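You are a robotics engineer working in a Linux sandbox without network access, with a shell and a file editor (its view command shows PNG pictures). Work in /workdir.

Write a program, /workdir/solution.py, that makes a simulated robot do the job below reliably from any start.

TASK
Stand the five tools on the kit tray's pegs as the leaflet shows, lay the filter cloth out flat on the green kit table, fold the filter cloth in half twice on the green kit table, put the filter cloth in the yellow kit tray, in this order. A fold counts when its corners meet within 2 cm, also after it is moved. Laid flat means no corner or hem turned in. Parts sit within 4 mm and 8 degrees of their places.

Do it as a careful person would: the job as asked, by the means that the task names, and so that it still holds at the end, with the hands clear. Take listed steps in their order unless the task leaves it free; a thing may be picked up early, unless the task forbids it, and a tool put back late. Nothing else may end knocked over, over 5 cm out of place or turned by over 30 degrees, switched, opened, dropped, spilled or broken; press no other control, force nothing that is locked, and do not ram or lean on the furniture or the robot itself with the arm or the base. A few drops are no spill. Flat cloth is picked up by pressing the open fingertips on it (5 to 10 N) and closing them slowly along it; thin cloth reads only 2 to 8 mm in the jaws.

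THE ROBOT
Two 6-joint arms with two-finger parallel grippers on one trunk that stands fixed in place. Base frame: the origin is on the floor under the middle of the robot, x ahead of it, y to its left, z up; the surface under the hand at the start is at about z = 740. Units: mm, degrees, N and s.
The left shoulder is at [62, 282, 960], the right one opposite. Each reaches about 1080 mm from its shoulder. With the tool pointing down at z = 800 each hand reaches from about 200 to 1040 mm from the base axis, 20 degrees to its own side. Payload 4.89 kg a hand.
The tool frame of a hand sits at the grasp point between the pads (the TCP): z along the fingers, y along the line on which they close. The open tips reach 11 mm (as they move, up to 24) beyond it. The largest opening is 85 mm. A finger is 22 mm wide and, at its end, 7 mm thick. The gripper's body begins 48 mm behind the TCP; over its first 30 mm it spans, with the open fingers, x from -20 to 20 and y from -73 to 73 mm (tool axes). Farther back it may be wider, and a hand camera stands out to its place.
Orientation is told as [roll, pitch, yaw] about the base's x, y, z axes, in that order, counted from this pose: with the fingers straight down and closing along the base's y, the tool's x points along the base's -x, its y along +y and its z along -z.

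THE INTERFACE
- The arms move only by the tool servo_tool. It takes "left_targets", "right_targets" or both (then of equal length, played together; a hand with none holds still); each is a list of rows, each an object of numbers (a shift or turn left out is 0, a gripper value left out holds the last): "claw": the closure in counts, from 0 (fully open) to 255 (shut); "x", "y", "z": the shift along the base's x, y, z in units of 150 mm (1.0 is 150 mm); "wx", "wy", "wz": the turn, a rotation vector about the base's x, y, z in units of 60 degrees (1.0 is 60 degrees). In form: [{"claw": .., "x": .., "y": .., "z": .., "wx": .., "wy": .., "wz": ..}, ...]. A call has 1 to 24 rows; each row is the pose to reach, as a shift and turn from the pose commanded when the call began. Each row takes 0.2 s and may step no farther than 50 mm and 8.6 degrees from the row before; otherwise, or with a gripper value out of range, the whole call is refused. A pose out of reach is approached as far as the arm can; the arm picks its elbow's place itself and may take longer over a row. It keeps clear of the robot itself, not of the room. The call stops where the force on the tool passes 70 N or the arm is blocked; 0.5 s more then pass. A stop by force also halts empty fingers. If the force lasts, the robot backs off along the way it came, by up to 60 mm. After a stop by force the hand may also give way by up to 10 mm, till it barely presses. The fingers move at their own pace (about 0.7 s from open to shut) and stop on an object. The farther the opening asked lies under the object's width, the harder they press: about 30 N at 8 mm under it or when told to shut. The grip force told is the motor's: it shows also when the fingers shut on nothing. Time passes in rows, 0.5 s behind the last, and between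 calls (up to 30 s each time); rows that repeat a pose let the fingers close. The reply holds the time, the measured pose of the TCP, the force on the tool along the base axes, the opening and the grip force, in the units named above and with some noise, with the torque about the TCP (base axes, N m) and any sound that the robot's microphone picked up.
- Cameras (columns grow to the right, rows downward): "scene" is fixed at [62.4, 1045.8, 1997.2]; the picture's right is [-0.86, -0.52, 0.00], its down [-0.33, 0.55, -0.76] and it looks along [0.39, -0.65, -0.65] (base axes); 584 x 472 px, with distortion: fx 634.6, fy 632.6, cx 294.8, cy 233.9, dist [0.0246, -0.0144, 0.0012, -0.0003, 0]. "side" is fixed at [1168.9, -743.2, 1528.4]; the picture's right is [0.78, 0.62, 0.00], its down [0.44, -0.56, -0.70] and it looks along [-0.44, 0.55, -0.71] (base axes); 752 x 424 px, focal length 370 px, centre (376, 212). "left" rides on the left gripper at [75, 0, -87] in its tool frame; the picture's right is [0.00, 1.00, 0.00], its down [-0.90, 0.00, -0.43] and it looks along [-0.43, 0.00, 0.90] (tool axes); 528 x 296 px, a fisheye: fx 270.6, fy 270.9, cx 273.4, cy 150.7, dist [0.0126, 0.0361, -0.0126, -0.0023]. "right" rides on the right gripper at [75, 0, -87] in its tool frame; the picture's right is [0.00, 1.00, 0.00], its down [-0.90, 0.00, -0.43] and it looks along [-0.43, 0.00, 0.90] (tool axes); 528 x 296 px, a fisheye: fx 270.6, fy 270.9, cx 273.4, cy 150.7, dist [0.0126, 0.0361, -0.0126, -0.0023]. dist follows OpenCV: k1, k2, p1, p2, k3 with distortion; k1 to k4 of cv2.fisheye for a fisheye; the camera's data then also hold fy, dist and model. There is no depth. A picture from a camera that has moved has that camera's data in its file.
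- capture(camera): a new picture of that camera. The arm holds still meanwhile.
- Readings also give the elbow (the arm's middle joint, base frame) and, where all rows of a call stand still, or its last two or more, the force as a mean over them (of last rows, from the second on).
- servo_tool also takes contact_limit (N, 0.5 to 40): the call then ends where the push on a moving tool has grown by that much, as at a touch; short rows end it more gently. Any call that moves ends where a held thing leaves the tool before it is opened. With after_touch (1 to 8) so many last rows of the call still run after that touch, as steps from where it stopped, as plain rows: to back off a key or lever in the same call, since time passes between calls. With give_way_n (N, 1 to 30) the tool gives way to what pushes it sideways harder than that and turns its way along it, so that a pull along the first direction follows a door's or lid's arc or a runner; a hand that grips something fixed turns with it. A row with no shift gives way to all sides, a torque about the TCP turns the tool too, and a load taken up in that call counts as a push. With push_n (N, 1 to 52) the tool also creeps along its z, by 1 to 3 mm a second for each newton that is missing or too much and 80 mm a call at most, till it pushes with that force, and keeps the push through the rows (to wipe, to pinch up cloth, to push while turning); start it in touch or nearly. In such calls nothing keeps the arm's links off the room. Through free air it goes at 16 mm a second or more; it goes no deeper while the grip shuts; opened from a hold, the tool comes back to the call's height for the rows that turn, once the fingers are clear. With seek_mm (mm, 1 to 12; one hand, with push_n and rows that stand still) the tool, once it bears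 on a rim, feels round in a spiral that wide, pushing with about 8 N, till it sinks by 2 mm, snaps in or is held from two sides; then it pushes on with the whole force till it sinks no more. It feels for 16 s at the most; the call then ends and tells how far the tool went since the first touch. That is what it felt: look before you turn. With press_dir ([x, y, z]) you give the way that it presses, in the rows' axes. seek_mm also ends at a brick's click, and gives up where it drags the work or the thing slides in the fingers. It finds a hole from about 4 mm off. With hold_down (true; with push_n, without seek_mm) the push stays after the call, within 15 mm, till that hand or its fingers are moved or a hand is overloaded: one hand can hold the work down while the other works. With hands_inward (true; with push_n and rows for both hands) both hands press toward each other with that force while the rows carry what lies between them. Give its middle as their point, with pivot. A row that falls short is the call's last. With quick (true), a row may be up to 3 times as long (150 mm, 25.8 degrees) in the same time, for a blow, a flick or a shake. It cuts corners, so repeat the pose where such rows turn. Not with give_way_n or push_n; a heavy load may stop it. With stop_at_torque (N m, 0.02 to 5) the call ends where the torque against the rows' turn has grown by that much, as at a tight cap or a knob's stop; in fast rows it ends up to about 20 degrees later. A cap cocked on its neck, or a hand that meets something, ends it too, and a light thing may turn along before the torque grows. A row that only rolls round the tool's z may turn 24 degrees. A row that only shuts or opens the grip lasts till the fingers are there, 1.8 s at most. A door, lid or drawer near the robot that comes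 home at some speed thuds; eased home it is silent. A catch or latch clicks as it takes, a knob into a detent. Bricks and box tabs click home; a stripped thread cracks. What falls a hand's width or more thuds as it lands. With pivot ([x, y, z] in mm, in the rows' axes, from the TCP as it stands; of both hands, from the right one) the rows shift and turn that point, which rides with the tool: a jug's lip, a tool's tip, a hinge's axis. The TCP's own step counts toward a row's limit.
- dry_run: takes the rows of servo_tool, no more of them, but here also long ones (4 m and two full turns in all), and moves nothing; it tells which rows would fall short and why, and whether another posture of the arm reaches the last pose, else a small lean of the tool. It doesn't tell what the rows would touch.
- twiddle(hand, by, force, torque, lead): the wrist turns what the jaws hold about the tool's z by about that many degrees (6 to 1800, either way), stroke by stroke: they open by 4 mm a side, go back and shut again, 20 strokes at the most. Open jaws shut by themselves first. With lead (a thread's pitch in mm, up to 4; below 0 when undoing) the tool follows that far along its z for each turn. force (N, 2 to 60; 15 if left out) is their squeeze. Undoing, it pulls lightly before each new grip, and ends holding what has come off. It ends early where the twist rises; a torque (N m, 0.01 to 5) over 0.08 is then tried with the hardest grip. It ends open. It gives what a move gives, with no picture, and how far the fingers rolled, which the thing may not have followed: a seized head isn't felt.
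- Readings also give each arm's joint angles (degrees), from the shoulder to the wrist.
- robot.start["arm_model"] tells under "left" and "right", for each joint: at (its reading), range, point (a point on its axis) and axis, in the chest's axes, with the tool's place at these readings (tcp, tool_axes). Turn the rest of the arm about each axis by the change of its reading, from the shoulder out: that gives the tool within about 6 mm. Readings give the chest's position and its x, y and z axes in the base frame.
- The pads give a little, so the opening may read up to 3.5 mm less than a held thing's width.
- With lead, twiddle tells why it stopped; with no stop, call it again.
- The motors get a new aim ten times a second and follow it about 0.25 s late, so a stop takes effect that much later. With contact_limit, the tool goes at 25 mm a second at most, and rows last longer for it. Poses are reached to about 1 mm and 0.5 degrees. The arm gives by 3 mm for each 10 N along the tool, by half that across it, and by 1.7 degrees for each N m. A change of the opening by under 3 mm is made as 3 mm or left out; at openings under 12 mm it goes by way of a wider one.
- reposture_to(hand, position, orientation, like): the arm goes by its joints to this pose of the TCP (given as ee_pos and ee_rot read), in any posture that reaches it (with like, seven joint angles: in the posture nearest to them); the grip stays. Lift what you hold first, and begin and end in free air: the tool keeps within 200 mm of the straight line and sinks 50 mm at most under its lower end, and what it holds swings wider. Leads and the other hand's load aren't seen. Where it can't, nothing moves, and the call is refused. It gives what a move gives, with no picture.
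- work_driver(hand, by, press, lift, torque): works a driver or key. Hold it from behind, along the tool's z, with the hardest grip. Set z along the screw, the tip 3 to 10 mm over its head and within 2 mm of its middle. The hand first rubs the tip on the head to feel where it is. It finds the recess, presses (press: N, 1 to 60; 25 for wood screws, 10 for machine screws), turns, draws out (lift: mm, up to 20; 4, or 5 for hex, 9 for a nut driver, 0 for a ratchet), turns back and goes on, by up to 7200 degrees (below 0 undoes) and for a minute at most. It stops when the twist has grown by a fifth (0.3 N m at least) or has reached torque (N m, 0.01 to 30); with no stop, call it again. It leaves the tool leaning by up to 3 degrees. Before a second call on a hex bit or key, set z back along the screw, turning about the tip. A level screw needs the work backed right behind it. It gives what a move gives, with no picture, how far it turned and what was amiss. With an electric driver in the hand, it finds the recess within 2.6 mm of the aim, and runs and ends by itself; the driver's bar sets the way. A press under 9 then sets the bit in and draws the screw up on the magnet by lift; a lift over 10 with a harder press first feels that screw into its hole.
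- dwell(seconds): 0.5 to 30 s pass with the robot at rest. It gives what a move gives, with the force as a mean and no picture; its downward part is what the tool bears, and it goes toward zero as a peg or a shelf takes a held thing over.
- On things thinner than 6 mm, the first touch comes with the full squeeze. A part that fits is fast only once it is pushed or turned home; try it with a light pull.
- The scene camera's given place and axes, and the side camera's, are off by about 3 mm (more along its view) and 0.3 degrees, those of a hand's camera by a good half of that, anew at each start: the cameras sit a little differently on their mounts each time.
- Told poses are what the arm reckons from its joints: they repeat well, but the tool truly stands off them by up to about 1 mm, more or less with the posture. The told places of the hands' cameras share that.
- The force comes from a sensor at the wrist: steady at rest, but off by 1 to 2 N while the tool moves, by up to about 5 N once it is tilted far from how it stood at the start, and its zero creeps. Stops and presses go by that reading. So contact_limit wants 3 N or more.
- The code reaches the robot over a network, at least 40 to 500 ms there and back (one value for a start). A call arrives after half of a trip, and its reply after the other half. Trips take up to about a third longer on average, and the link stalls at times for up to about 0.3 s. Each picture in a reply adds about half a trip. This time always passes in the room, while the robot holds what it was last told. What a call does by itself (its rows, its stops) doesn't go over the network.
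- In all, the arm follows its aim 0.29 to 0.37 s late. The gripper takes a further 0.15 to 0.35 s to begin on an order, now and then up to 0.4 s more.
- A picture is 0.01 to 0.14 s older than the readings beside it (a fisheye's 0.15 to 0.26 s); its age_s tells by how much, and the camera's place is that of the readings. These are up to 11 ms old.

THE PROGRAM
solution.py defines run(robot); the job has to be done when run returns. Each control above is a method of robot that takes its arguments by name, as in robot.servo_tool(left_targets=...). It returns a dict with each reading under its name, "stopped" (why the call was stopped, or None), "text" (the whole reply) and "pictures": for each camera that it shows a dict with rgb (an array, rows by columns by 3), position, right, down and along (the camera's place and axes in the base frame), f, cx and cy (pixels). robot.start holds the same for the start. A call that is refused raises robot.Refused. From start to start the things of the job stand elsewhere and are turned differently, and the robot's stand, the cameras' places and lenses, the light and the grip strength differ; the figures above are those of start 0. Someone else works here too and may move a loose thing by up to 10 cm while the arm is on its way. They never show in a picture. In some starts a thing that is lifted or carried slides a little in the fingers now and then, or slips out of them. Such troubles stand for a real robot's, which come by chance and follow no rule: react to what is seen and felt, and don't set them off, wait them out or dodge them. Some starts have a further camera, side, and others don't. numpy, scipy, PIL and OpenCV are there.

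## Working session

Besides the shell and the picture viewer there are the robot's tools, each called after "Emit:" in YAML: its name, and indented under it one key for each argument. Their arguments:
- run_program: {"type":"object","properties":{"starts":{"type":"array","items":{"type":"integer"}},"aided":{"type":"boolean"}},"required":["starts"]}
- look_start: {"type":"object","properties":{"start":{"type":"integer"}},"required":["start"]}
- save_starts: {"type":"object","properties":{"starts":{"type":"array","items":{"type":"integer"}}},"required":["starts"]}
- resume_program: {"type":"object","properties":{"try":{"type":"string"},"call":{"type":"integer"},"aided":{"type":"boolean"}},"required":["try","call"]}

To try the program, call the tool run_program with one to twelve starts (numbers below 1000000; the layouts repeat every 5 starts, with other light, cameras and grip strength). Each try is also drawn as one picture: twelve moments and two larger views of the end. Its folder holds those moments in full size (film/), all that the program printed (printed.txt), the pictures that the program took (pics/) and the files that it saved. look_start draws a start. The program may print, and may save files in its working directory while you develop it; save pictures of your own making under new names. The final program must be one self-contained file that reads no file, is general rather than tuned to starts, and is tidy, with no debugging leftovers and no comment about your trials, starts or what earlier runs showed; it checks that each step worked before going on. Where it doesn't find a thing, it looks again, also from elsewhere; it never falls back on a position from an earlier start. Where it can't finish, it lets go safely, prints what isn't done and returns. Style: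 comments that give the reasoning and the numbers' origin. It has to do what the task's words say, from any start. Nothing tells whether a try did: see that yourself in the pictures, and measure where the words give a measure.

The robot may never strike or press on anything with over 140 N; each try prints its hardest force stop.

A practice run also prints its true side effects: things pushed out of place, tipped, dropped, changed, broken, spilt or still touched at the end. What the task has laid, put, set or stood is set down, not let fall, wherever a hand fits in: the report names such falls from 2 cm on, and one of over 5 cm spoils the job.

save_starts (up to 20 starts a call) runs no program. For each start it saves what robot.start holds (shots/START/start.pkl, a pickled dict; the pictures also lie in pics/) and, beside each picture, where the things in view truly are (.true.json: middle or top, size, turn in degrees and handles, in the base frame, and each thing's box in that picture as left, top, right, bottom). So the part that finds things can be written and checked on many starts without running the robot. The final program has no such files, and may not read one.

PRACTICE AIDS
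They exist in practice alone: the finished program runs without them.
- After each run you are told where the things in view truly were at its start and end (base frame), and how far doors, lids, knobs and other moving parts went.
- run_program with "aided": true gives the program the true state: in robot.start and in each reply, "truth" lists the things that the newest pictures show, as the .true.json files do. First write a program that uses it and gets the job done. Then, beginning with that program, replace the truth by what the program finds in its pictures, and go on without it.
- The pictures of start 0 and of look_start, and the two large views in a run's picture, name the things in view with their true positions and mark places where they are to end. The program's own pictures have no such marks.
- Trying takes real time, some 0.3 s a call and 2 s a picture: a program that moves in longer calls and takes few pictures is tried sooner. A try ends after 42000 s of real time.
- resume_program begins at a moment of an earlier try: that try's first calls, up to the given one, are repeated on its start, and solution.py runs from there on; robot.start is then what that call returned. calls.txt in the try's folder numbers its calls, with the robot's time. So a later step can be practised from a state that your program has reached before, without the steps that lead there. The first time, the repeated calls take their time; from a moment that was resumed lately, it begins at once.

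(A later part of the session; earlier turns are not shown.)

```bash
cd /workdir; ls; ls runs; wc -l src/*; cat src/10_base.py
```

```text
__pycache__
dev
pics
runs
shots
solution.py
src
start0
tmp
002_start1
003_start0
004_start0
005_start0
006_start0
007_start0
008_start1
008_start2
008_start4
  201 src/10_base.py
  222 src/20_vision.py
  324 src/30_world.py
  297 src/40_tools.py
 1044 total
import itertools

import cv2
import numpy as np
from scipy import ndimage, optimize, sparse
from scipy.sparse import csgraph
from scipy.spatial.transform import Rotation

# --------------------------------------------------------------------------
# The robot: geometry, moves and pictures.  Units: mm, degrees, N.
# --------------------------------------------------------------------------
HANDS = ("left", "right")
SIDE = {"left": 1.0, "right": -1.0}
OTHER = {"left": "right", "right": "left"}
UP = np.array([0.0, 0.0, 1.0])
TABLE_Z = 740.0
# Link lengths, as robot.start["arm_model"] gives them.
ARM_BASE = np.array([60.0, 420.0, 960.0])
UPPER_ARM, FOREARM, WRIST_SIDE, WRIST_LINK, WRIST_TO_TCP = 425.0, 392.0, 134.0, 100.0, 242.0
# The tool's axes at orientation [0, 0, 0], and the hand camera in the tool's frame.
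TOOL_AXES = np.diag([-1.0, 1.0, -1.0])
CAMERA_IN_TOOL = np.array([75.0, 0.0, -87.0])
CAMERA_AXES = np.array([[0.0, 1.0, 0.0], [-0.903, 0.0, -0.43], [-0.43, 0.0, 0.903]])
MAX_GAP = 85.2


class Trouble(Exception):
    """A step did not work out; the caller looks again and retries."""


def unit(v):
    v = np.asarray(v, float)
    return v / max(np.linalg.norm(v), 1e-9)


def dist(a, b):
    return float(np.linalg.norm(np.subtract(a, b)))


def heading(angle):
    return np.array([np.cos(np.radians(angle)), np.sin(np.radians(angle))])


def bearing(v):
    return float(np.degrees(np.arctan2(v[1], v[0])))


def left_of(v):
    return np.array([-v[1], v[0]])


def wrap(angle, period=360.0):
    return (angle + period / 2) % period - period / 2


def above(xy, height):
    """The point that lies so high over the table."""
    return np.array([xy[0], xy[1], TABLE_Z + height])


def facing(yaw, lean=0.0, toward=None):
    """Fingers down and yawed, then swung by `lean` to point toward a bearing."""
    axis = -left_of(heading(yaw if toward is None else toward))
    return (Rotation.from_rotvec(np.r_[axis, 0.0] * lean, degrees=True)
            * Rotation.from_euler("z", yaw, degrees=True))


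def between(first, second, share):
    """The pose (position, rotation) part of the way from one pose to another."""
    turn = (second[1] * first[1].inv()).as_rotvec()
    return first[0] + (second[0] - first[0]) * share, Rotation.from_rotvec(turn * share) * first[1]


def poses_along(way):
    """The poses through some waypoints, at most 25 mm and 12 degrees apart."""
    for first, second in zip(way, way[1:]):
        steps = max(dist(first[0], second[0]) / 25, np.degrees((second[1] * first[1].inv()).magnitude()) / 12)
        for share in np.linspace(0, 1, 2 + int(steps)):
            yield between(first, second, share)


def tool_axes(rot):
    return rot.as_matrix() @ TOOL_AXES


def tip_reach(gap):
    """How far the tips stand beyond the TCP: they swing on 57 mm links, 11 mm open to 24 shut."""
    return 24.0 - 57.0 + np.sqrt(57.0 ** 2 - (gap / 2 - 6.3) ** 2)


def arm_base(hand):
    return ARM_BASE * [1.0, SIDE[hand], 1.0]


def outward(hand, point):
    """The bearing of a point from the arm's own base."""
    return bearing(np.asarray(point)[:2] - arm_base(hand)[:2])


def reach_margin(hand, pos, rot):
    """By how many mm the arm, elbow up, is short of being stretched; below 0 if it can't get there."""
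    axes = tool_axes(rot)
    wrist = pos - WRIST_TO_TCP * axes[:, 2] - arm_base(hand)
    radius = np.hypot(wrist[0], wrist[1])
    if radius < 2 * WRIST_SIDE:
        return -1000.0
    ahead = heading(bearing(wrist) + SIDE[hand] * np.degrees(np.arcsin(WRIST_SIDE / radius)))
    across = np.r_[left_of(ahead), 0.0]
    link = np.cross(axes[:, 2], across)
    roll = np.degrees(np.arctan2(link @ axes[:, 1], -link @ axes[:, 0]))
    # Stay 20 degrees off the wrist's singularity and inside the last joint's 175 degrees.
    if np.linalg.norm(link) < 0.34 or abs(roll) > 168:
        return -1000.0
    joint = wrist - WRIST_LINK * unit(link)
    return UPPER_ARM + FOREARM - float(np.hypot(joint[:2] @ ahead, joint[2]))


def within_reach(hand, pos, rot, margin=6.0):
    """The rotation, leaned away from the arm's base by as little as it takes to reach pos."""
    axis = np.r_[-left_of(heading(outward(hand, pos))), 0.0]
    leaning = (Rotation.from_rotvec(axis * lean, degrees=True) * rot for lean in range(0, 70, 2))
    return next((r for r in leaning if reach_margin(hand, pos, r) > margin), rot)


class Rig:
    """The two arms, commanded in absolute poses."""

    def __init__(self, robot):
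        self.robot = robot
        self.state = robot.start
        # Rows count from the pose last commanded, so that is kept here.
        self.aim = {hand: (self.pos(hand), self.rot(hand)) for hand in HANDS}
        self.mount_error = {hand: np.zeros(6) for hand in HANDS}

    def pos(self, hand):
        return np.array(self.state[hand + "_ee_pos"], float)

    def rot(self, hand):
        return Rotation.from_euler("xyz", self.state[hand + "_ee_rot"], degrees=True)

    def gap(self, hand):
        return float(self.state[hand + "_finger_gap"])

    def force(self, hand):
        return np.array(self.state[hand + "_contact_force"], float)

    def picture(self, hand):
        return Picture(self.robot.capture(camera=hand)["pictures"][hand], self.gap(hand), self.mount_error[hand])

    def play(self, rows, **options):
        """Run rows of (position, rotation, opening or None) per hand; gives why they stopped, or None."""
        for first in range(0, len(next(iter(rows.values()))), 24):
            targets = {}
            for hand, poses in rows.items():
                origin, turned = self.aim[hand]
                targets[hand + "_targets"] = part = []
                for pos, rot, gap in poses[first:first + 24]:
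                    step = np.r_[(pos - origin) / 150.0, (rot * turned.inv()).as_rotvec(degrees=True) / 60.0]
                    part.append(dict(zip(("x", "y", "z", "wx", "wy", "wz"), map(float, step))))
                    if gap is not None:
                        part[-1]["claw"] = float(np.clip(255.0 * (1.0 - gap / MAX_GAP), 0.0, 255.0))
            self.state = self.robot.servo_tool(**targets, **options)
            stopped = self.state["stopped"]
            for hand, poses in rows.items():
                pos, rot, _ = poses[first:first + 24][-1]
                # After a stop, a press or a row that fell short, the robot aims at where it stands.
                miss = dist(pos, self.pos(hand)) + 60 * (rot * self.rot(hand).inv()).magnitude()
                lost = self.state["stopped"] or miss > 6 or "push_n" in options
                self.aim[hand] = (self.pos(hand), self.rot(hand)) if lost else (pos, rot)
                if miss > 15 and "push_n" not in options:
                    stopped = stopped or f"the {hand} hand fell short"
            if stopped:
                return stopped
        return None

    def follow(self, paths, speed=240.0, gap=None, **options):
        """Take each hand through its (position, rotation) waypoints, the hands in step."""
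        rows = {hand: [] for hand in paths}
        last = {hand: self.aim[hand] for hand in paths}
        most_turn = 24.0 if options.get("quick") else 8.2
        for stage in zip(*paths.values()):
            goals = {hand: (np.asarray(pos, float), rot) for hand, (pos, rot) in zip(paths, stage)}
            count = int(np.ceil(max(max(dist(pos, last[hand][0]) / (0.2 * speed),
                                        np.degrees((rot * last[hand][1].inv()).magnitude()) / most_turn)
                                    for hand, (pos, rot) in goals.items()) - 1e-6))
            for hand, goal in goals.items():
                rows[hand] += [(*between(last[hand], goal, i / count), gap) for i in range(1, count + 1)]
            last = goals
        rows = {hand: poses or [(*last[hand], gap)] for hand, poses in rows.items()}
        return self.play(rows, **options)

    def move(self, hand, pos, rot=None, **options):
        return self.follow({hand: [(pos, self.aim[hand][1] if rot is None else rot)]}, **options)

    def shift(self, hand, by, **options):
        return self.move(hand, self.aim[hand][0] + by, **options)

    def jaws(self, gaps):
        """Open or shut fingers; such a row lasts until they are there."""
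        self.play({hand: [(*self.aim[hand], gap)] for hand, gap in gaps.items()})
```

```bash
cd /workdir; cat src/20_vision.py
```

```text
# --------------------------------------------------------------------------
# Seeing: only the hand cameras are used, since the others stand anywhere.
# --------------------------------------------------------------------------
HIDDEN, GREEN, BLUE, ORANGE, YELLOW, DARK, GREY, BEIGE = range(8)
TABLE_RGB = np.array([92.0, 162.0, 132.0])


class Picture:
    """A hand camera's picture, with the camera's model and a colour class for each pixel."""

    def __init__(self, data, gap, mount_error=np.zeros(6)):
        self.rgb = np.ascontiguousarray(data["rgb"], dtype=np.uint8)
        self.told_origin = np.array(data["position"], float)
        self.told_axes = np.array([data["right"], data["down"], data["along"]], float)
        self.focal = np.array([data["f"], data.get("fy", data["f"])], float)
        self.centre = np.array([data["cx"], data["cy"]], float)
        # The lens as a table: a ray's angle off the axis against its radius in the picture.
        self.angles = np.linspace(0.0, 1.45, 400)
        k = np.array(data.get("dist", np.zeros(5)), float)
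        if data.get("model") == "fisheye":
            self.radii = self.angles * np.polyval([k[3], k[2], k[1], k[0], 1.0], self.angles ** 2)
        else:
            flat = np.tan(self.angles)
            self.radii = np.maximum.accumulate(flat * np.polyval([k[-1], k[1], k[0], 1.0], flat ** 2))
        self.remount(mount_error)
        self.tint = self._balanced()
        self.classes = self._classified(gap)

    def remount(self, error):
        """Correct the told pose by a shift (mm) and a turn (degrees) in the camera's own axes."""
        self.origin = self.told_origin + error[:3] @ self.told_axes
        self.axes = Rotation.from_rotvec(error[3:], degrees=True).as_matrix() @ self.told_axes

    def _pixels(self, local):
        side = np.maximum(np.hypot(local[..., 0], local[..., 1]), 1e-9)
        radius = np.interp(np.arctan2(side, local[..., 2]), self.angles, self.radii)
        return local[..., :2] * (radius / side)[..., None] * self.focal + self.centre

    def project(self, points):
        """Pixels of base-frame points; those beside or behind the camera land outside the picture."""
        return self._pixels((np.asarray(points, float) - self.origin) @ self.axes.T)

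    def rays(self, pixels):
        flat = (np.asarray(pixels, float) - self.centre) / self.focal
        radius = np.maximum(np.linalg.norm(flat, axis=-1), 1e-9)
        angle = np.interp(radius, self.radii, self.angles)
        return np.concatenate([flat * (np.sin(angle) / radius)[..., None], np.cos(angle)[..., None]], -1) @ self.axes

    def on_level(self, pixels, height):
        """Where the rays through these pixels meet the level so high over the table."""
        rays = self.rays(pixels)
        length = (TABLE_Z + height - self.origin[2]) / np.minimum(rays[..., 2], -1e-3)
        return (self.origin + rays * length[..., None])[..., :2]

    def sample(self, image, points, smooth=False):
        """The image's values at a grid of base-frame points; 0 outside the picture."""
        return cv2.remap(image, self.project(points).astype(np.float32), None,
                         cv2.INTER_LINEAR if smooth else cv2.INTER_NEAREST)

    def _balanced(self):
        """Exposure and colour cast are taken out by scaling the table top to its usual green."""
        soft = cv2.GaussianBlur(self.rgb.astype(np.float32), (0, 0), 0.7)
        r, g, b = np.moveaxis(soft, -1, 0)
        table = (g > 1.25 * r) & (g > 1.03 * b) & (b > 1.05 * r) & (g > 50)
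        if table.sum() < 1500:
            return soft
        lit = table & (g >= np.median(g[table]))
        gain = TABLE_RGB / np.median(soft[lit], axis=0)
        # Cameras also differ in saturation, which is no cast: the cast is put right only in part.
        return soft * (gain[1] * np.clip(gain / gain[1], 0.88, 1.14) ** 0.5).astype(np.float32)

    def _classified(self, gap):
        r, g, b = np.moveaxis(self.tint, -1, 0)
        classes = np.where((r > 1.04 * b) | (g > 175), BEIGE, GREY).astype(np.uint8)
        classes[(b < 0.5 * g) & (r > 0.9 * g)] = YELLOW
        classes[(g > 1.22 * r) & (g > 0.95 * b)] = GREEN
        classes[(self.tint.max(axis=-1) < 50) | ((self.tint.max(axis=-1) < 74) & (g - r < 25))] = DARK
        classes[(r > 1.55 * g + 8) & (r > b)] = ORANGE
        classes[(b > 1.12 * g + 8) & (b > 1.45 * r + 8)] = BLUE
        # The fingers: pad, its bracket and the link down to the body, as (x, from y, to y, z).
        tip = tip_reach(gap)
        half = gap / 2
        levels = [(13, half - 2.5, half + 10.5, tip + 2), (14, half - 2.5, half + 18, tip - 18),
                  (15, half - 2.5, half + 22, tip - 38), (20, half - 2, half + 33, tip - 47), (20, 8, half / 2 + 50, -52)]
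        for sign, pair in itertools.product((1, -1), zip(levels, levels[1:])):
            corners = np.array([(sx * x, sign * y, z) for x, *ys, z in pair for y in ys for sx in (1, -1)])
            pixels = self._pixels((corners - CAMERA_IN_TOOL) @ CAMERA_AXES.T)
            cv2.fillConvexPoly(classes, cv2.convexHull(np.round(pixels).astype(np.int32)), HIDDEN)
        return classes

    def patches(self, colours, least):
        """The pixels (column, row) of each patch of these colours, the largest first."""
        mask = cv2.morphologyEx(np.isin(self.classes, colours).astype(np.uint8), cv2.MORPH_OPEN, np.ones((3, 3)))
        _, labels, stats, _ = cv2.connectedComponentsWithStats(mask)
        order = 1 + np.argsort(-stats[1:, cv2.CC_STAT_AREA])
        return [np.argwhere(labels == i)[:, ::-1] for i in order if stats[i, cv2.CC_STAT_AREA] >= least]


def loft(*levels):
    """A solid as rings of points, from (height, half length, half width, corner radius) levels."""
    angle = np.radians(np.concatenate([np.linspace(0.01, 89.99, 6) + 90 * i for i in range(4)]))
    way = np.stack([np.cos(angle), np.sin(angle)], -1)
    return np.array([np.c_[np.sign(way) * [a - r, b - r] + way * r, np.full(len(way), z)] for z, a, b, r in levels])


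def resting(rings, place):
    """Rotation and foot of a solid on the table.

    A place is (x, y, yaw); that of a fallen tool goes on with its tilt, its spin and how high it is propped up.
    """
    x, y, yaw, tilt, spin, propped = np.r_[place, 0.0, 0.0, 0.0][:6]
    rot = Rotation.from_euler("ZYZ", [yaw, tilt, spin], degrees=True).as_matrix()
    return rot, np.array([x, y, TABLE_Z + abs(propped) - (rings @ rot[2]).min()])


def silhouette(picture, rings):
    """A solid's outline, filled, at twice the picture's resolution, and the colour classes there."""
    pixels = picture.project(rings)
    size = picture.classes.shape[::-1]
    low = np.clip(np.floor(pixels.min(axis=(0, 1))).astype(int) - 6, 0, np.subtract(size, 1))
    high = np.clip(np.ceil(pixels.max(axis=(0, 1))).astype(int) + 7, low + 1, size)
    classes = cv2.resize(picture.classes[low[1]:high[1], low[0]:high[0]], None, fx=2, fy=2,
                         interpolation=cv2.INTER_NEAREST)
    mask = np.zeros_like(classes)
    fine = np.round(((pixels - low) * 2 + 0.5) * 8).astype(np.int32)
    for i in range(len(fine) - 1):
        cv2.fillConvexPoly(mask, cv2.convexHull(fine[i:i + 2].reshape(-1, 2)), 1, shift=3)
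    return mask, classes


def class_counts(mask, classes):
    return cv2.calcHist([classes], [0], mask, [8], [0, 8]).ravel()


def climb(score, start, steps, rounds):
    """Maximise by trying steps along each axis, halving them each round."""
    best = np.array(start, float)
    value = score(best)
    for scale in 0.5 ** np.arange(rounds):
        for _ in range(8):
            before = value
            for step in np.diag(steps)[np.flatnonzero(steps)] * scale:
                for trial in (best + step, best - step):
                    trial_value = score(trial)
                    if trial_value > value:
                        best, value = trial, trial_value
                        break
            if value == before:
                break
    return best


class Thing:
    """A rigid thing that is known by its shape and its colours."""

    def __init__(self, name, rings, colours, marks):
        self.name = name
        self.rings = rings
        self.height = rings[-1, 0, 2]
        self.half = rings.max(axis=(0, 1))[:2]
        self.round = abs(rings[-1, :, 0].max() - rings[-1, :, 1].max()) < 1
        self.colours = list(colours)
        # Marks: (colours, least share of the outline that they fill).
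        self.marks = marks
        self.weights = np.full(8, -0.5)
        self.weights[[HIDDEN, GREEN]] = 0.0, -1.0
        self.weights[self.colours] = 1.0
        self.place = None

    def solid(self, place, floor=0.0):
        rot, foot = resting(self.rings, place)
        return self.rings @ rot.T + foot + floor * UP

    def fit(self, pictures, place, step=8.0, rounds=6, floor=0.0):
        """The place nearby at which the outline covers most of the thing's colours and least else."""
        def score(trial):
            solid = self.solid(trial, floor)
            return sum(class_counts(*silhouette(picture, solid)) @ self.weights for picture in pictures)
        spin = 0.0 if self.round else min(3.0, 60.0 / self.half.max())
        steps = [1.0, 1.0, spin] if len(place) == 3 else [1.0, 1.0, 1.0, 0.5, spin, 0.5 * (len(pictures) > 1)]
        return climb(score, place, step * np.array(steps), rounds)

    def match(self, pictures, solid):
        """Near 1 where the thing's colours fill this solid's outlines and end there; 0 or less if not."""
        inside, around = np.zeros(8), np.zeros(8)
        for picture in pictures:
            mask, classes = silhouette(picture, solid)
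            inside += class_counts(mask, classes)
            around += class_counts(cv2.dilate(mask, np.ones((19, 19))) - cv2.dilate(mask, np.ones((7, 7))), classes)
        inside[HIDDEN] = around[HIDDEN] = 0.0
        if inside.sum() < 800 or any(inside[colours].sum() < share * inside.sum() for colours, share in self.marks):
            return 0.0
        return inside[self.colours].sum() / inside.sum() - around[self.colours].sum() / max(around.sum(), 1.0)


class Tool(Thing):
    """A tool, with the height at which it is gripped and its width there."""

    def __init__(self, name, levels, colours, marks, grip_height, grip_width):
        # All tools begin with the same socket, 37 mm wide and 32 mm high.
        levels = [level if len(level) == 4 else (*level, level[1], level[1]) for level in [(0, 18.6), (32, 18.3), *levels]]
        super().__init__(name, loft(*levels), colours, marks)
        self.grip_height = grip_height
        self.grip_width = grip_width


def make_tools():
    """The tools in the leaflet's order, which is also that of their pegs from left to right.

    The shapes are measured from side views; a flat mouth lies along the tool's own x.
    """
    return [
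        Tool("crevice tool", [(57, 16.8, 5, 5), (135, 14.8, 4.6, 4.5)], [DARK], [([DARK], 0.7)], 108, 14),
        Tool("blower cone", [(78, 7.2), (104, 4.8)], [ORANGE], [([ORANGE], 0.6)], 100, 15),
        Tool("dusting brush", [(52, 25), (76, 27.3)], [DARK, BEIGE], [([DARK], 0.15), ([BEIGE], 0.15)], 70, 54),
        Tool("stepped adaptor", [(34, 16), (50, 15.7), (52, 13.5), (66, 13.2), (68, 11), (82, 10.8)],
             [BLUE, DARK], [([BLUE], 0.55)], 60, 32),
        Tool("upholstery tool", [(52, 23, 13, 10), (74, 32, 8.5, 4)], [GREY, ORANGE, DARK],
             [([GREY, ORANGE], 0.35), ([GREY], 0.15)], 78, 25),
    ]
```

```bash
cd /workdir; cat src/30_world.py
```

```text
# --------------------------------------------------------------------------
# The bench: what stands where, and how the hands get about without touching it.
# --------------------------------------------------------------------------
# The tray's own x points from the cloth's compartment to the pegs; measured from close pictures.
PEGS = np.array([(113.0, y) for y in (100.0, 55.7, 2.0, -51.4, -97.3)])
PEG_TOP, TRAY_FLOOR, TRAY_WALL = 25.5, 4.0, 30.0
COMPARTMENT = np.array([-43.0, 0.0])
# Places from which the hands look over the table (TCP x, y, height), nearest first.
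LOOKOUTS = [{"left": (730, 200, 290), "right": (730, -420, 290)},
            {"left": (770, 380, 270), "right": (700, -90, 270)},
            {"left": (690, 40, 250), "right": (770, -560, 270)}]
PARKED = {"left": (600, 420, 250), "right": (600, -520, 250)}
# All of the table top that the arms can reach, as a grid.
GRID_STEP = 6.0
GRID = np.stack(np.meshgrid(np.arange(480, 1200, GRID_STEP), np.arange(-860, 660, GRID_STEP), indexing="ij"), -1)


def level(points, height):
    """Points of the table top, raised to a height."""
    points = np.asarray(points, float)
    return np.concatenate([points, np.full(points.shape[:-1] + (1,), TABLE_Z + height)], -1)


def from_frame(place, points):
    ahead = heading(place[2])
    return np.asarray(place[:2]) + np.asarray(points) @ np.array([ahead, left_of(ahead)])


def box_distance(place, half, points):
    """Distance of points from a rectangle on the table; negative inside it."""
    ahead = heading(place[2])
    beyond = np.abs((points - np.asarray(place[:2])) @ np.array([ahead, left_of(ahead)]).T) - half
    return np.linalg.norm(np.maximum(beyond, 0.0), axis=-1) + np.minimum(beyond.max(axis=-1), 0.0)


def hand_spheres(pos, rot, gap):
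    """Centres and radii of spheres that stand for fingers, links, body, camera and wrist."""
    tip, half = tip_reach(gap), gap / 2
    finger = [(6, half + 3.5, tip - 4, 5), (6, half + 6, tip - 22, 8), (4, half + 12, tip - 42, 14),
              (0, half / 2 + 36, -48, 18), (0, 42, -72, 22)]
    parts = np.array([(sx * x, sy * y, z, r) for x, y, z, r in finger for sx in (1, -1) for sy in (1, -1)]
                     + [(0, 0, -70, 22), (0, 0, -115, 40), (0, 0, -170, 45), (0, 0, -242, 60), (82, 0, -101, 26)])
    return pos + parts[:, :3] @ tool_axes(rot).T, parts[:, 3]


def clearance(obstacles, centres, radii):
    """The least distance between spheres and upright boxes (place, half size, height)."""
    least = 1000.0
    for place, half, height in obstacles:
        aside = box_distance(place, half, centres[:, :2])
        over = centres[:, 2] - TABLE_Z - height
        apart = np.hypot(np.maximum(aside, 0), np.maximum(over, 0)) + np.minimum(np.maximum(aside, over), 0)
        least = min(least, float((apart - radii).min()))
    return least


def find_peg(picture, guess, reach=9.0):
    """The middle of the peg top near a guess, or None.  The top is a bright disc, 27 mm wide."""
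    span = np.arange(-reach - 20, reach + 20.1, 0.5)
    patch = np.asarray(guess) + np.stack(np.meshgrid(span, span, indexing="ij"), -1)
    light = picture.sample(np.ascontiguousarray(picture.tint[..., 1]), level(patch, PEG_TOP), smooth=True)
    yellow = picture.sample(picture.classes, level(patch, PEG_TOP)) == YELLOW
    radius = np.hypot(*np.meshgrid(*[np.arange(-18, 18.1, 0.5)] * 2))
    disc, ring = radius < 13, (radius > 15) & (radius < 18)
    contrast = cv2.filter2D(np.log(light + 20), -1, disc / disc.sum() - ring / ring.sum())
    contrast[cv2.filter2D(yellow.astype(np.float32), -1, (radius < 15) / (radius < 15).sum()) < 0.97] = 0
    contrast[np.linalg.norm(patch - guess, axis=-1) > reach] = 0
    peak = np.unravel_index(contrast.argmax(), contrast.shape)
    if contrast[peak] < 0.1:
        return None
    # Along each ray the top ends where it first gets a tenth darker; a circle is fitted to these ends.
    ways = np.array([heading(a) for a in range(0, 360, 6)])
    radii = np.arange(8, 19, 0.2)
    rays = ndimage.map_coordinates(light, np.moveaxis(peak + 2 * ways[:, None] * radii[:, None], -1, 0), order=1)
    darker = rays < 0.9 * np.median(rays[:, :8])
    ends = (ways * radii[darker.argmax(axis=1)][:, None])[darker.any(axis=1)]
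    if len(ends) < 30:
        return None
    circle = optimize.least_squares(lambda c: np.linalg.norm(ends - c[:2], axis=1) - c[2], [0, 0, 13.5],
                                    loss="soft_l1", f_scale=0.5)
    good = 11.5 < circle.x[2] < 16 and np.median(np.abs(circle.fun)) < 0.8
    return patch[peak] + circle.x[:2] if good else None


class Bench:
    """What is known of the table and the things on it."""

    def __init__(self, rig):
        self.rig = rig
        self.tools = make_tools()
        self.tray = Thing("kit tray", loft((0, 157, 127, 2), (TRAY_WALL, 157, 127, 2)), [YELLOW], [([YELLOW], 0.3)])
        self.bin = Thing("cloth bin", loft((0, 110, 135, 2), (45, 110, 135, 2)), [BLUE], [([BLUE], 0.2)])
        self.front = None
        self.top = None
        self.bare = None
        self.heap = None
        self.gauged = False

    # ---- getting about ----

    def obstacles(self, but=None):
        boxes = [] if self.heap is None else [self.heap]
        for thing in [self.tray, self.bin, *self.tools]:
            if thing is but or thing.place is None:
                continue
            if len(thing.place) == 3:
                boxes.append((thing.place, thing.half, thing.height + TRAY_FLOOR * (thing in self.tools)))
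            else:
                middle = from_frame(thing.place, [thing.height / 2, 0])
                boxes.append((np.r_[middle, thing.place[2]], np.array([thing.height / 2, thing.half[0]]), 56.0))
        return boxes

    def room(self, points, but=None):
        """How far points of the table top are from the nearest thing."""
        return np.min([box_distance(place, half, np.asarray(points)) for place, half, _ in self.obstacles(but)], axis=0)

    def route(self, hand, pos, rot, lowest=0.0):
        """Waypoints to a pose: up, across at the lowest height that clears everything, and down."""
        start, turned = self.rig.aim[hand]
        pos = np.asarray(pos, float)
        middle = (start + pos) / 2
        # The wrist must not roll through its end stop, which lies opposite the arm's own bearing.
        rolls = [wrap(bearing(tool_axes(r)[:, 1]) - 90 - outward(hand, p) - 10 * SIDE[hand])
                 for p, r in ((start, turned), (pos, rot))]
        if abs(rolls[0] - rolls[1]) > 150:
            halfway = facing(outward(hand, middle) + 10 * SIDE[hand] + np.mean(rolls))
        else:
            halfway = between((start, turned), (pos, rot), 0.5)[1]
        obstacles, gap = self.obstacles(), self.rig.gap(hand)
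        for height in np.arange(max(lowest, 70.0), max(lowest, 190.0) + 1, 20.0):
            way = [(above(p, max(p[2] - TABLE_Z, height)), r) for p, r in ((start, turned), (middle, halfway), (pos, rot))]
            if all(clearance(obstacles, *hand_spheres(p, r, gap)) > 14 for p, r in poses_along(way)):
                break
        return [(p, within_reach(hand, p, r, 3.0)) for p, r in way] + [(pos, rot)]

    def low_way(self, start, goal, but):
        """Spots that lead over the table from start to goal, round the things where there is room."""
        cells = GRID[::2, ::2]
        inland = ndimage.distance_transform_edt(self.top)[::2, ::2] * GRID_STEP
        toll = 1 + np.clip(55 - np.minimum(self.room(cells, but), inland), 0, 30) ** 2 / 30 + 100.0 * (inland == 0)
        index = np.arange(toll.size).reshape(toll.shape)
        pairs = [(index[:-1], index[1:]), (index[:, :-1], index[:, 1:]),
                 (index[:-1, :-1], index[1:, 1:]), (index[:-1, 1:], index[1:, :-1])]
        first, second = (np.concatenate([pair[i].ravel() for pair in pairs]) for i in (0, 1))
        cells, toll = cells.reshape(-1, 2), toll.ravel()
        cost = np.linalg.norm(cells[first] - cells[second], axis=1) * (toll[first] + toll[second])
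        here, there = (np.linalg.norm(cells - p[:2], axis=1).argmin() for p in (start, goal))
        graph = sparse.coo_matrix((cost, (first, second)), shape=(len(cells), len(cells)))
        _, onward = csgraph.dijkstra(graph, directed=False, indices=there, return_predecessors=True)
        way = [here]
        while way[-1] != there:
            way.append(onward[way[-1]])
        return list(cv2.approxPolyDP(cells[way].astype(np.float32), 7, False)[1:-1, 0]) + [goal]

    def travel(self, goals, gap=None, lowest=0.0):
        """Take empty hands to poses."""
        goals = {hand: goal for hand, goal in goals.items()
                 if dist(goal[0], self.rig.aim[hand][0]) > 0.3 or (goal[1] * self.rig.aim[hand][1].inv()).magnitude() > 0.01}
        if goals:
            stopped = self.rig.follow({hand: self.route(hand, *goal, lowest) for hand, goal in goals.items()}, gap=gap)
            if stopped:
                raise Trouble(stopped)

    def travel_alone(self, hand, pos, rot, gap=MAX_GAP, lowest=0.0):
        """Take one hand to a pose and the other out of its way."""
        other = OTHER[hand]
        park = {other: (above(PARKED[other], PARKED[other][2]), facing(0))}
        if dist(self.rig.aim[other][0][:2], pos[:2]) < 300 and dist(self.rig.aim[hand][0][:2], pos[:2]) < 250:
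            self.travel(park, gap)
        self.travel({hand: (pos, rot), **park}, gap, lowest)

    # ---- finding things ----

    def look_over(self, count):
        """Pictures of the table from so many lookouts per hand."""
        pictures = []
        for spots in LOOKOUTS[:count]:
            self.travel({hand: (above(spot, spot[2]), facing(0, -10)) for hand, spot in spots.items()}, MAX_GAP, 190)
            pictures += [self.rig.picture(hand) for hand in HANDS]
        return pictures

    def survey(self, count=2):
        """Find the table's outline, the tray, the bin and the tools afresh."""
        pictures = self.look_over(count)
        seen = np.array([picture.sample(picture.classes, level(GRID, 0)) for picture in pictures])
        self.bare = ndimage.binary_opening((seen == GREEN).any(axis=0), iterations=2)
        labels, _ = ndimage.label(self.bare)
        cells = np.argwhere(labels == 1 + np.bincount(labels.ravel(), minlength=2)[1:].argmax())
        if len(cells) < 2000:
            raise Trouble("the green table is not in sight")
        hull = cv2.convexHull(cells[:, ::-1].astype(np.int32))
        self.top = cv2.fillConvexPoly(np.zeros(labels.shape, np.uint8), hull, 1) > 0
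        # The green mat ends 4 mm short of the table's rim, and on average half a cell before its first cell.
        middle = np.abs(GRID[0, :, 1] + 100) < 300
        self.front = float(np.mean(GRID[self.top.argmax(axis=0)[middle], 0, 0])) - 4 - GRID_STEP / 2
        self.bin.place = self.find_box(self.bin, pictures)
        tray = self.find_box(self.tray, pictures)
        if tray is None:
            raise Trouble("the kit tray is not in sight")
        if not self.gauged or dist(tray[:2], self.tray.place[:2]) > 12 or abs(wrap(tray[2] - self.tray.place[2], 180)) > 4:
            self.tray.place, self.gauged = tray, False
        for tool in self.tools:
            tool.place = self.find_tool(tool, pictures)
        self.heap = self.find_heap(pictures)
        return pictures

    def find_heap(self, pictures):
        """A box round the heaped cloth: beige that hides the table, nearer to the bin than the leaflet is."""
        seen = np.array([picture.sample(picture.classes, level(GRID, 30.0)) for picture in pictures])
        covered = (seen == BEIGE).any(axis=0) & ~np.isin(seen, [GREEN, BLUE]).any(axis=0) & self.top
        labels, count = ndimage.label(ndimage.binary_opening(covered, iterations=2))
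        patches = [cells for cells in (GRID[labels == i + 1] for i in range(count)) if len(cells) > 120]
        if not patches or self.bin.place is None:
            return None
        cells = min(patches, key=lambda cells: dist(cells.mean(axis=0), self.bin.place[:2]))
        middle, size, yaw = cv2.minAreaRect(cells.astype(np.float32))
        return np.r_[middle, yaw], np.array(size) / 2, 90.0

    def find_box(self, box, pictures):
        """A box covers the cells at which no picture shows the table, neither at its foot nor at its rim."""
        seen = np.array([p.sample(p.classes, level(GRID, h)) for p in pictures for h in (0.0, box.height)])
        table = (seen == GREEN).any(axis=0) | ~self.top
        coloured = np.isin(seen, box.colours).any(axis=0) & ~table
        labels, _ = ndimage.label(ndimage.binary_closing(coloured, iterations=2))
        cells = GRID[labels == 1 + np.bincount(labels.ravel(), minlength=2)[1:].argmax()]
        if len(cells) < 300:
            return None
        middle, _, yaw = cv2.minAreaRect(cells.astype(np.float32))
        near = np.linalg.norm(GRID - middle, axis=-1) < 300
        points, votes = GRID[near], (1.0 * coloured - table)[near]

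        def score(place):
            return np.clip(0.5 - box_distance(place, box.half, points) / GRID_STEP, 0, 1) @ votes
        place = max((climb(score, [*middle, yaw + turn], [16, 16, 8], 6) for turn in (0, 90)), key=score)
        return np.r_[place[:2], wrap(place[2], 180)]

    def candidates(self, tool, pictures, heights):
        """Patches of the table over which, at these heights, the pictures show only the tool's colours."""
        seen = np.array([picture.sample(picture.classes, level(GRID, h)) for picture in pictures for h in heights])
        # One cell's leeway, as the cameras are off by a few mm and the crevice tool is thin.
        fitting = ndimage.binary_dilation(np.isin(seen, tool.colours), np.ones((1, 3, 3))).sum(axis=0)
        likely = (fitting >= 0.8 * (seen != HIDDEN).sum(axis=0)) & np.isin(seen, tool.marks[0][0]).any(axis=0)
        likely &= self.top & (np.linalg.norm(np.abs(GRID) - ARM_BASE[:2], axis=-1) < 1150)
        if BLUE in tool.colours and self.bin.place is not None:
            likely &= box_distance(self.bin.place, self.bin.half, GRID) > 12
        labels, count = ndimage.label(likely)
        patches = [GRID[labels == i + 1] for i in range(count)]
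        return sorted((cells for cells in patches if 3 <= len(cells) <= 500), key=len, reverse=True)[:6]

    def floor(self, xy):
        """The height of what a thing stands on there."""
        for box, height in ((self.tray, TRAY_FLOOR), (self.bin, 8.0)):
            if box.place is not None and box_distance(box.place, box.half, np.asarray(xy[:2])) < 0:
                return height
        return 0.0

    def find_tool(self, tool, pictures):
        """The place, standing or fallen, that explains the pictures best; None if none does."""
        def tried(guess, rounds):
            floor = self.floor(guess)
            views = sorted((p for p in pictures if p.sample(p.classes, level([[guess[:2]]], 20))[0, 0] != HIDDEN),
                           key=lambda p: dist(p.origin, above(guess, 0)))[:2]
            place = tool.fit(views, guess, rounds=rounds, floor=floor)
            return tool.match(views, tool.solid(place, floor)), place

        if tool.place is not None:
            quality, place = tried(tool.place, 5)
            if quality > 0.8:
                return place
        found = [] if tool.place is None else [(quality, place)]
        found += [tried([*cells.mean(axis=0), yaw], 3)
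                  for cells in self.candidates(tool, pictures, tool.height * np.array([0.15, 0.45, 0.75]))
                  for yaw in ((0,) if tool.round else (0, 90))]
        quality, place = max(found, key=lambda item: item[0], default=(0.0, None))
        if quality < 0.8:
            for cells in self.candidates(tool, pictures, [18.0]):
                middle = cells.mean(axis=0)
                lengthwise = bearing(np.linalg.svd(cells - middle, full_matrices=False)[2][0])
                for turn in (0, 90, 180, 270) if len(cells) > 25 else ():
                    foot = middle - 0.45 * tool.height * heading(lengthwise + turn)
                    worth, fallen = tried([*foot, lengthwise + turn, 90, 90, 0], 3)
                    found.append((worth - 0.05, fallen))
            quality, place = max(found, key=lambda item: item[0], default=(0.0, None))
        return tried(place, 6)[1] if quality > 0.6 else None

    def gauge_tray(self):
        """Place the tray by its pegs, seen with the wrist at three rolls.

        The camera's mounting error turns with the wrist and the pegs don't, so both come out.
        """
        height = 190 if any(tool.place is not None and self.floor(tool.place) for tool in self.tools) else 120
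        for flip in (0, 180):
            place = self.tray.place + [0, 0, flip]
            sights = []
            for roll in (-80, 0, 90):
                pos = above(from_frame(place, PEGS[2]) + 25 * heading(self.tray.place[2] + roll), height)
                self.travel_alone("right", pos, within_reach("right", pos, facing(self.tray.place[2] + roll)))
                picture = self.rig.picture("right")
                for peg in PEGS:
                    found = find_peg(picture, from_frame(place, peg), 14.0)
                    if found is not None:
                        sights.append((picture, picture.project(above(found, PEG_TOP)), peg))
            if len(sights) >= 6:
                break
        else:
            raise Trouble("the pegs are not in sight")

        def misfit(unknown):
            errors = [unknown[3:6] / 2.0, unknown[6:] / 0.2]
            for picture, pixel, peg in sights:
                picture.remount(unknown[3:])
                errors.append((picture.on_level(pixel, PEG_TOP) - from_frame(unknown[:3], peg)) / 0.4)
            return np.concatenate(errors)
        solved = optimize.least_squares(misfit, np.r_[place, np.zeros(6)], loss="soft_l1").x
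        self.tray.place, self.rig.mount_error["right"] = solved[:3], solved[3:]
        self.gauged = True

    def peg(self, tool):
        return from_frame(self.tray.place, PEGS[self.tools.index(tool)])

    def on_peg(self, tool):
        return tool.place is not None and len(tool.place) == 3 and dist(tool.place[:2], self.peg(tool)) < 12
```

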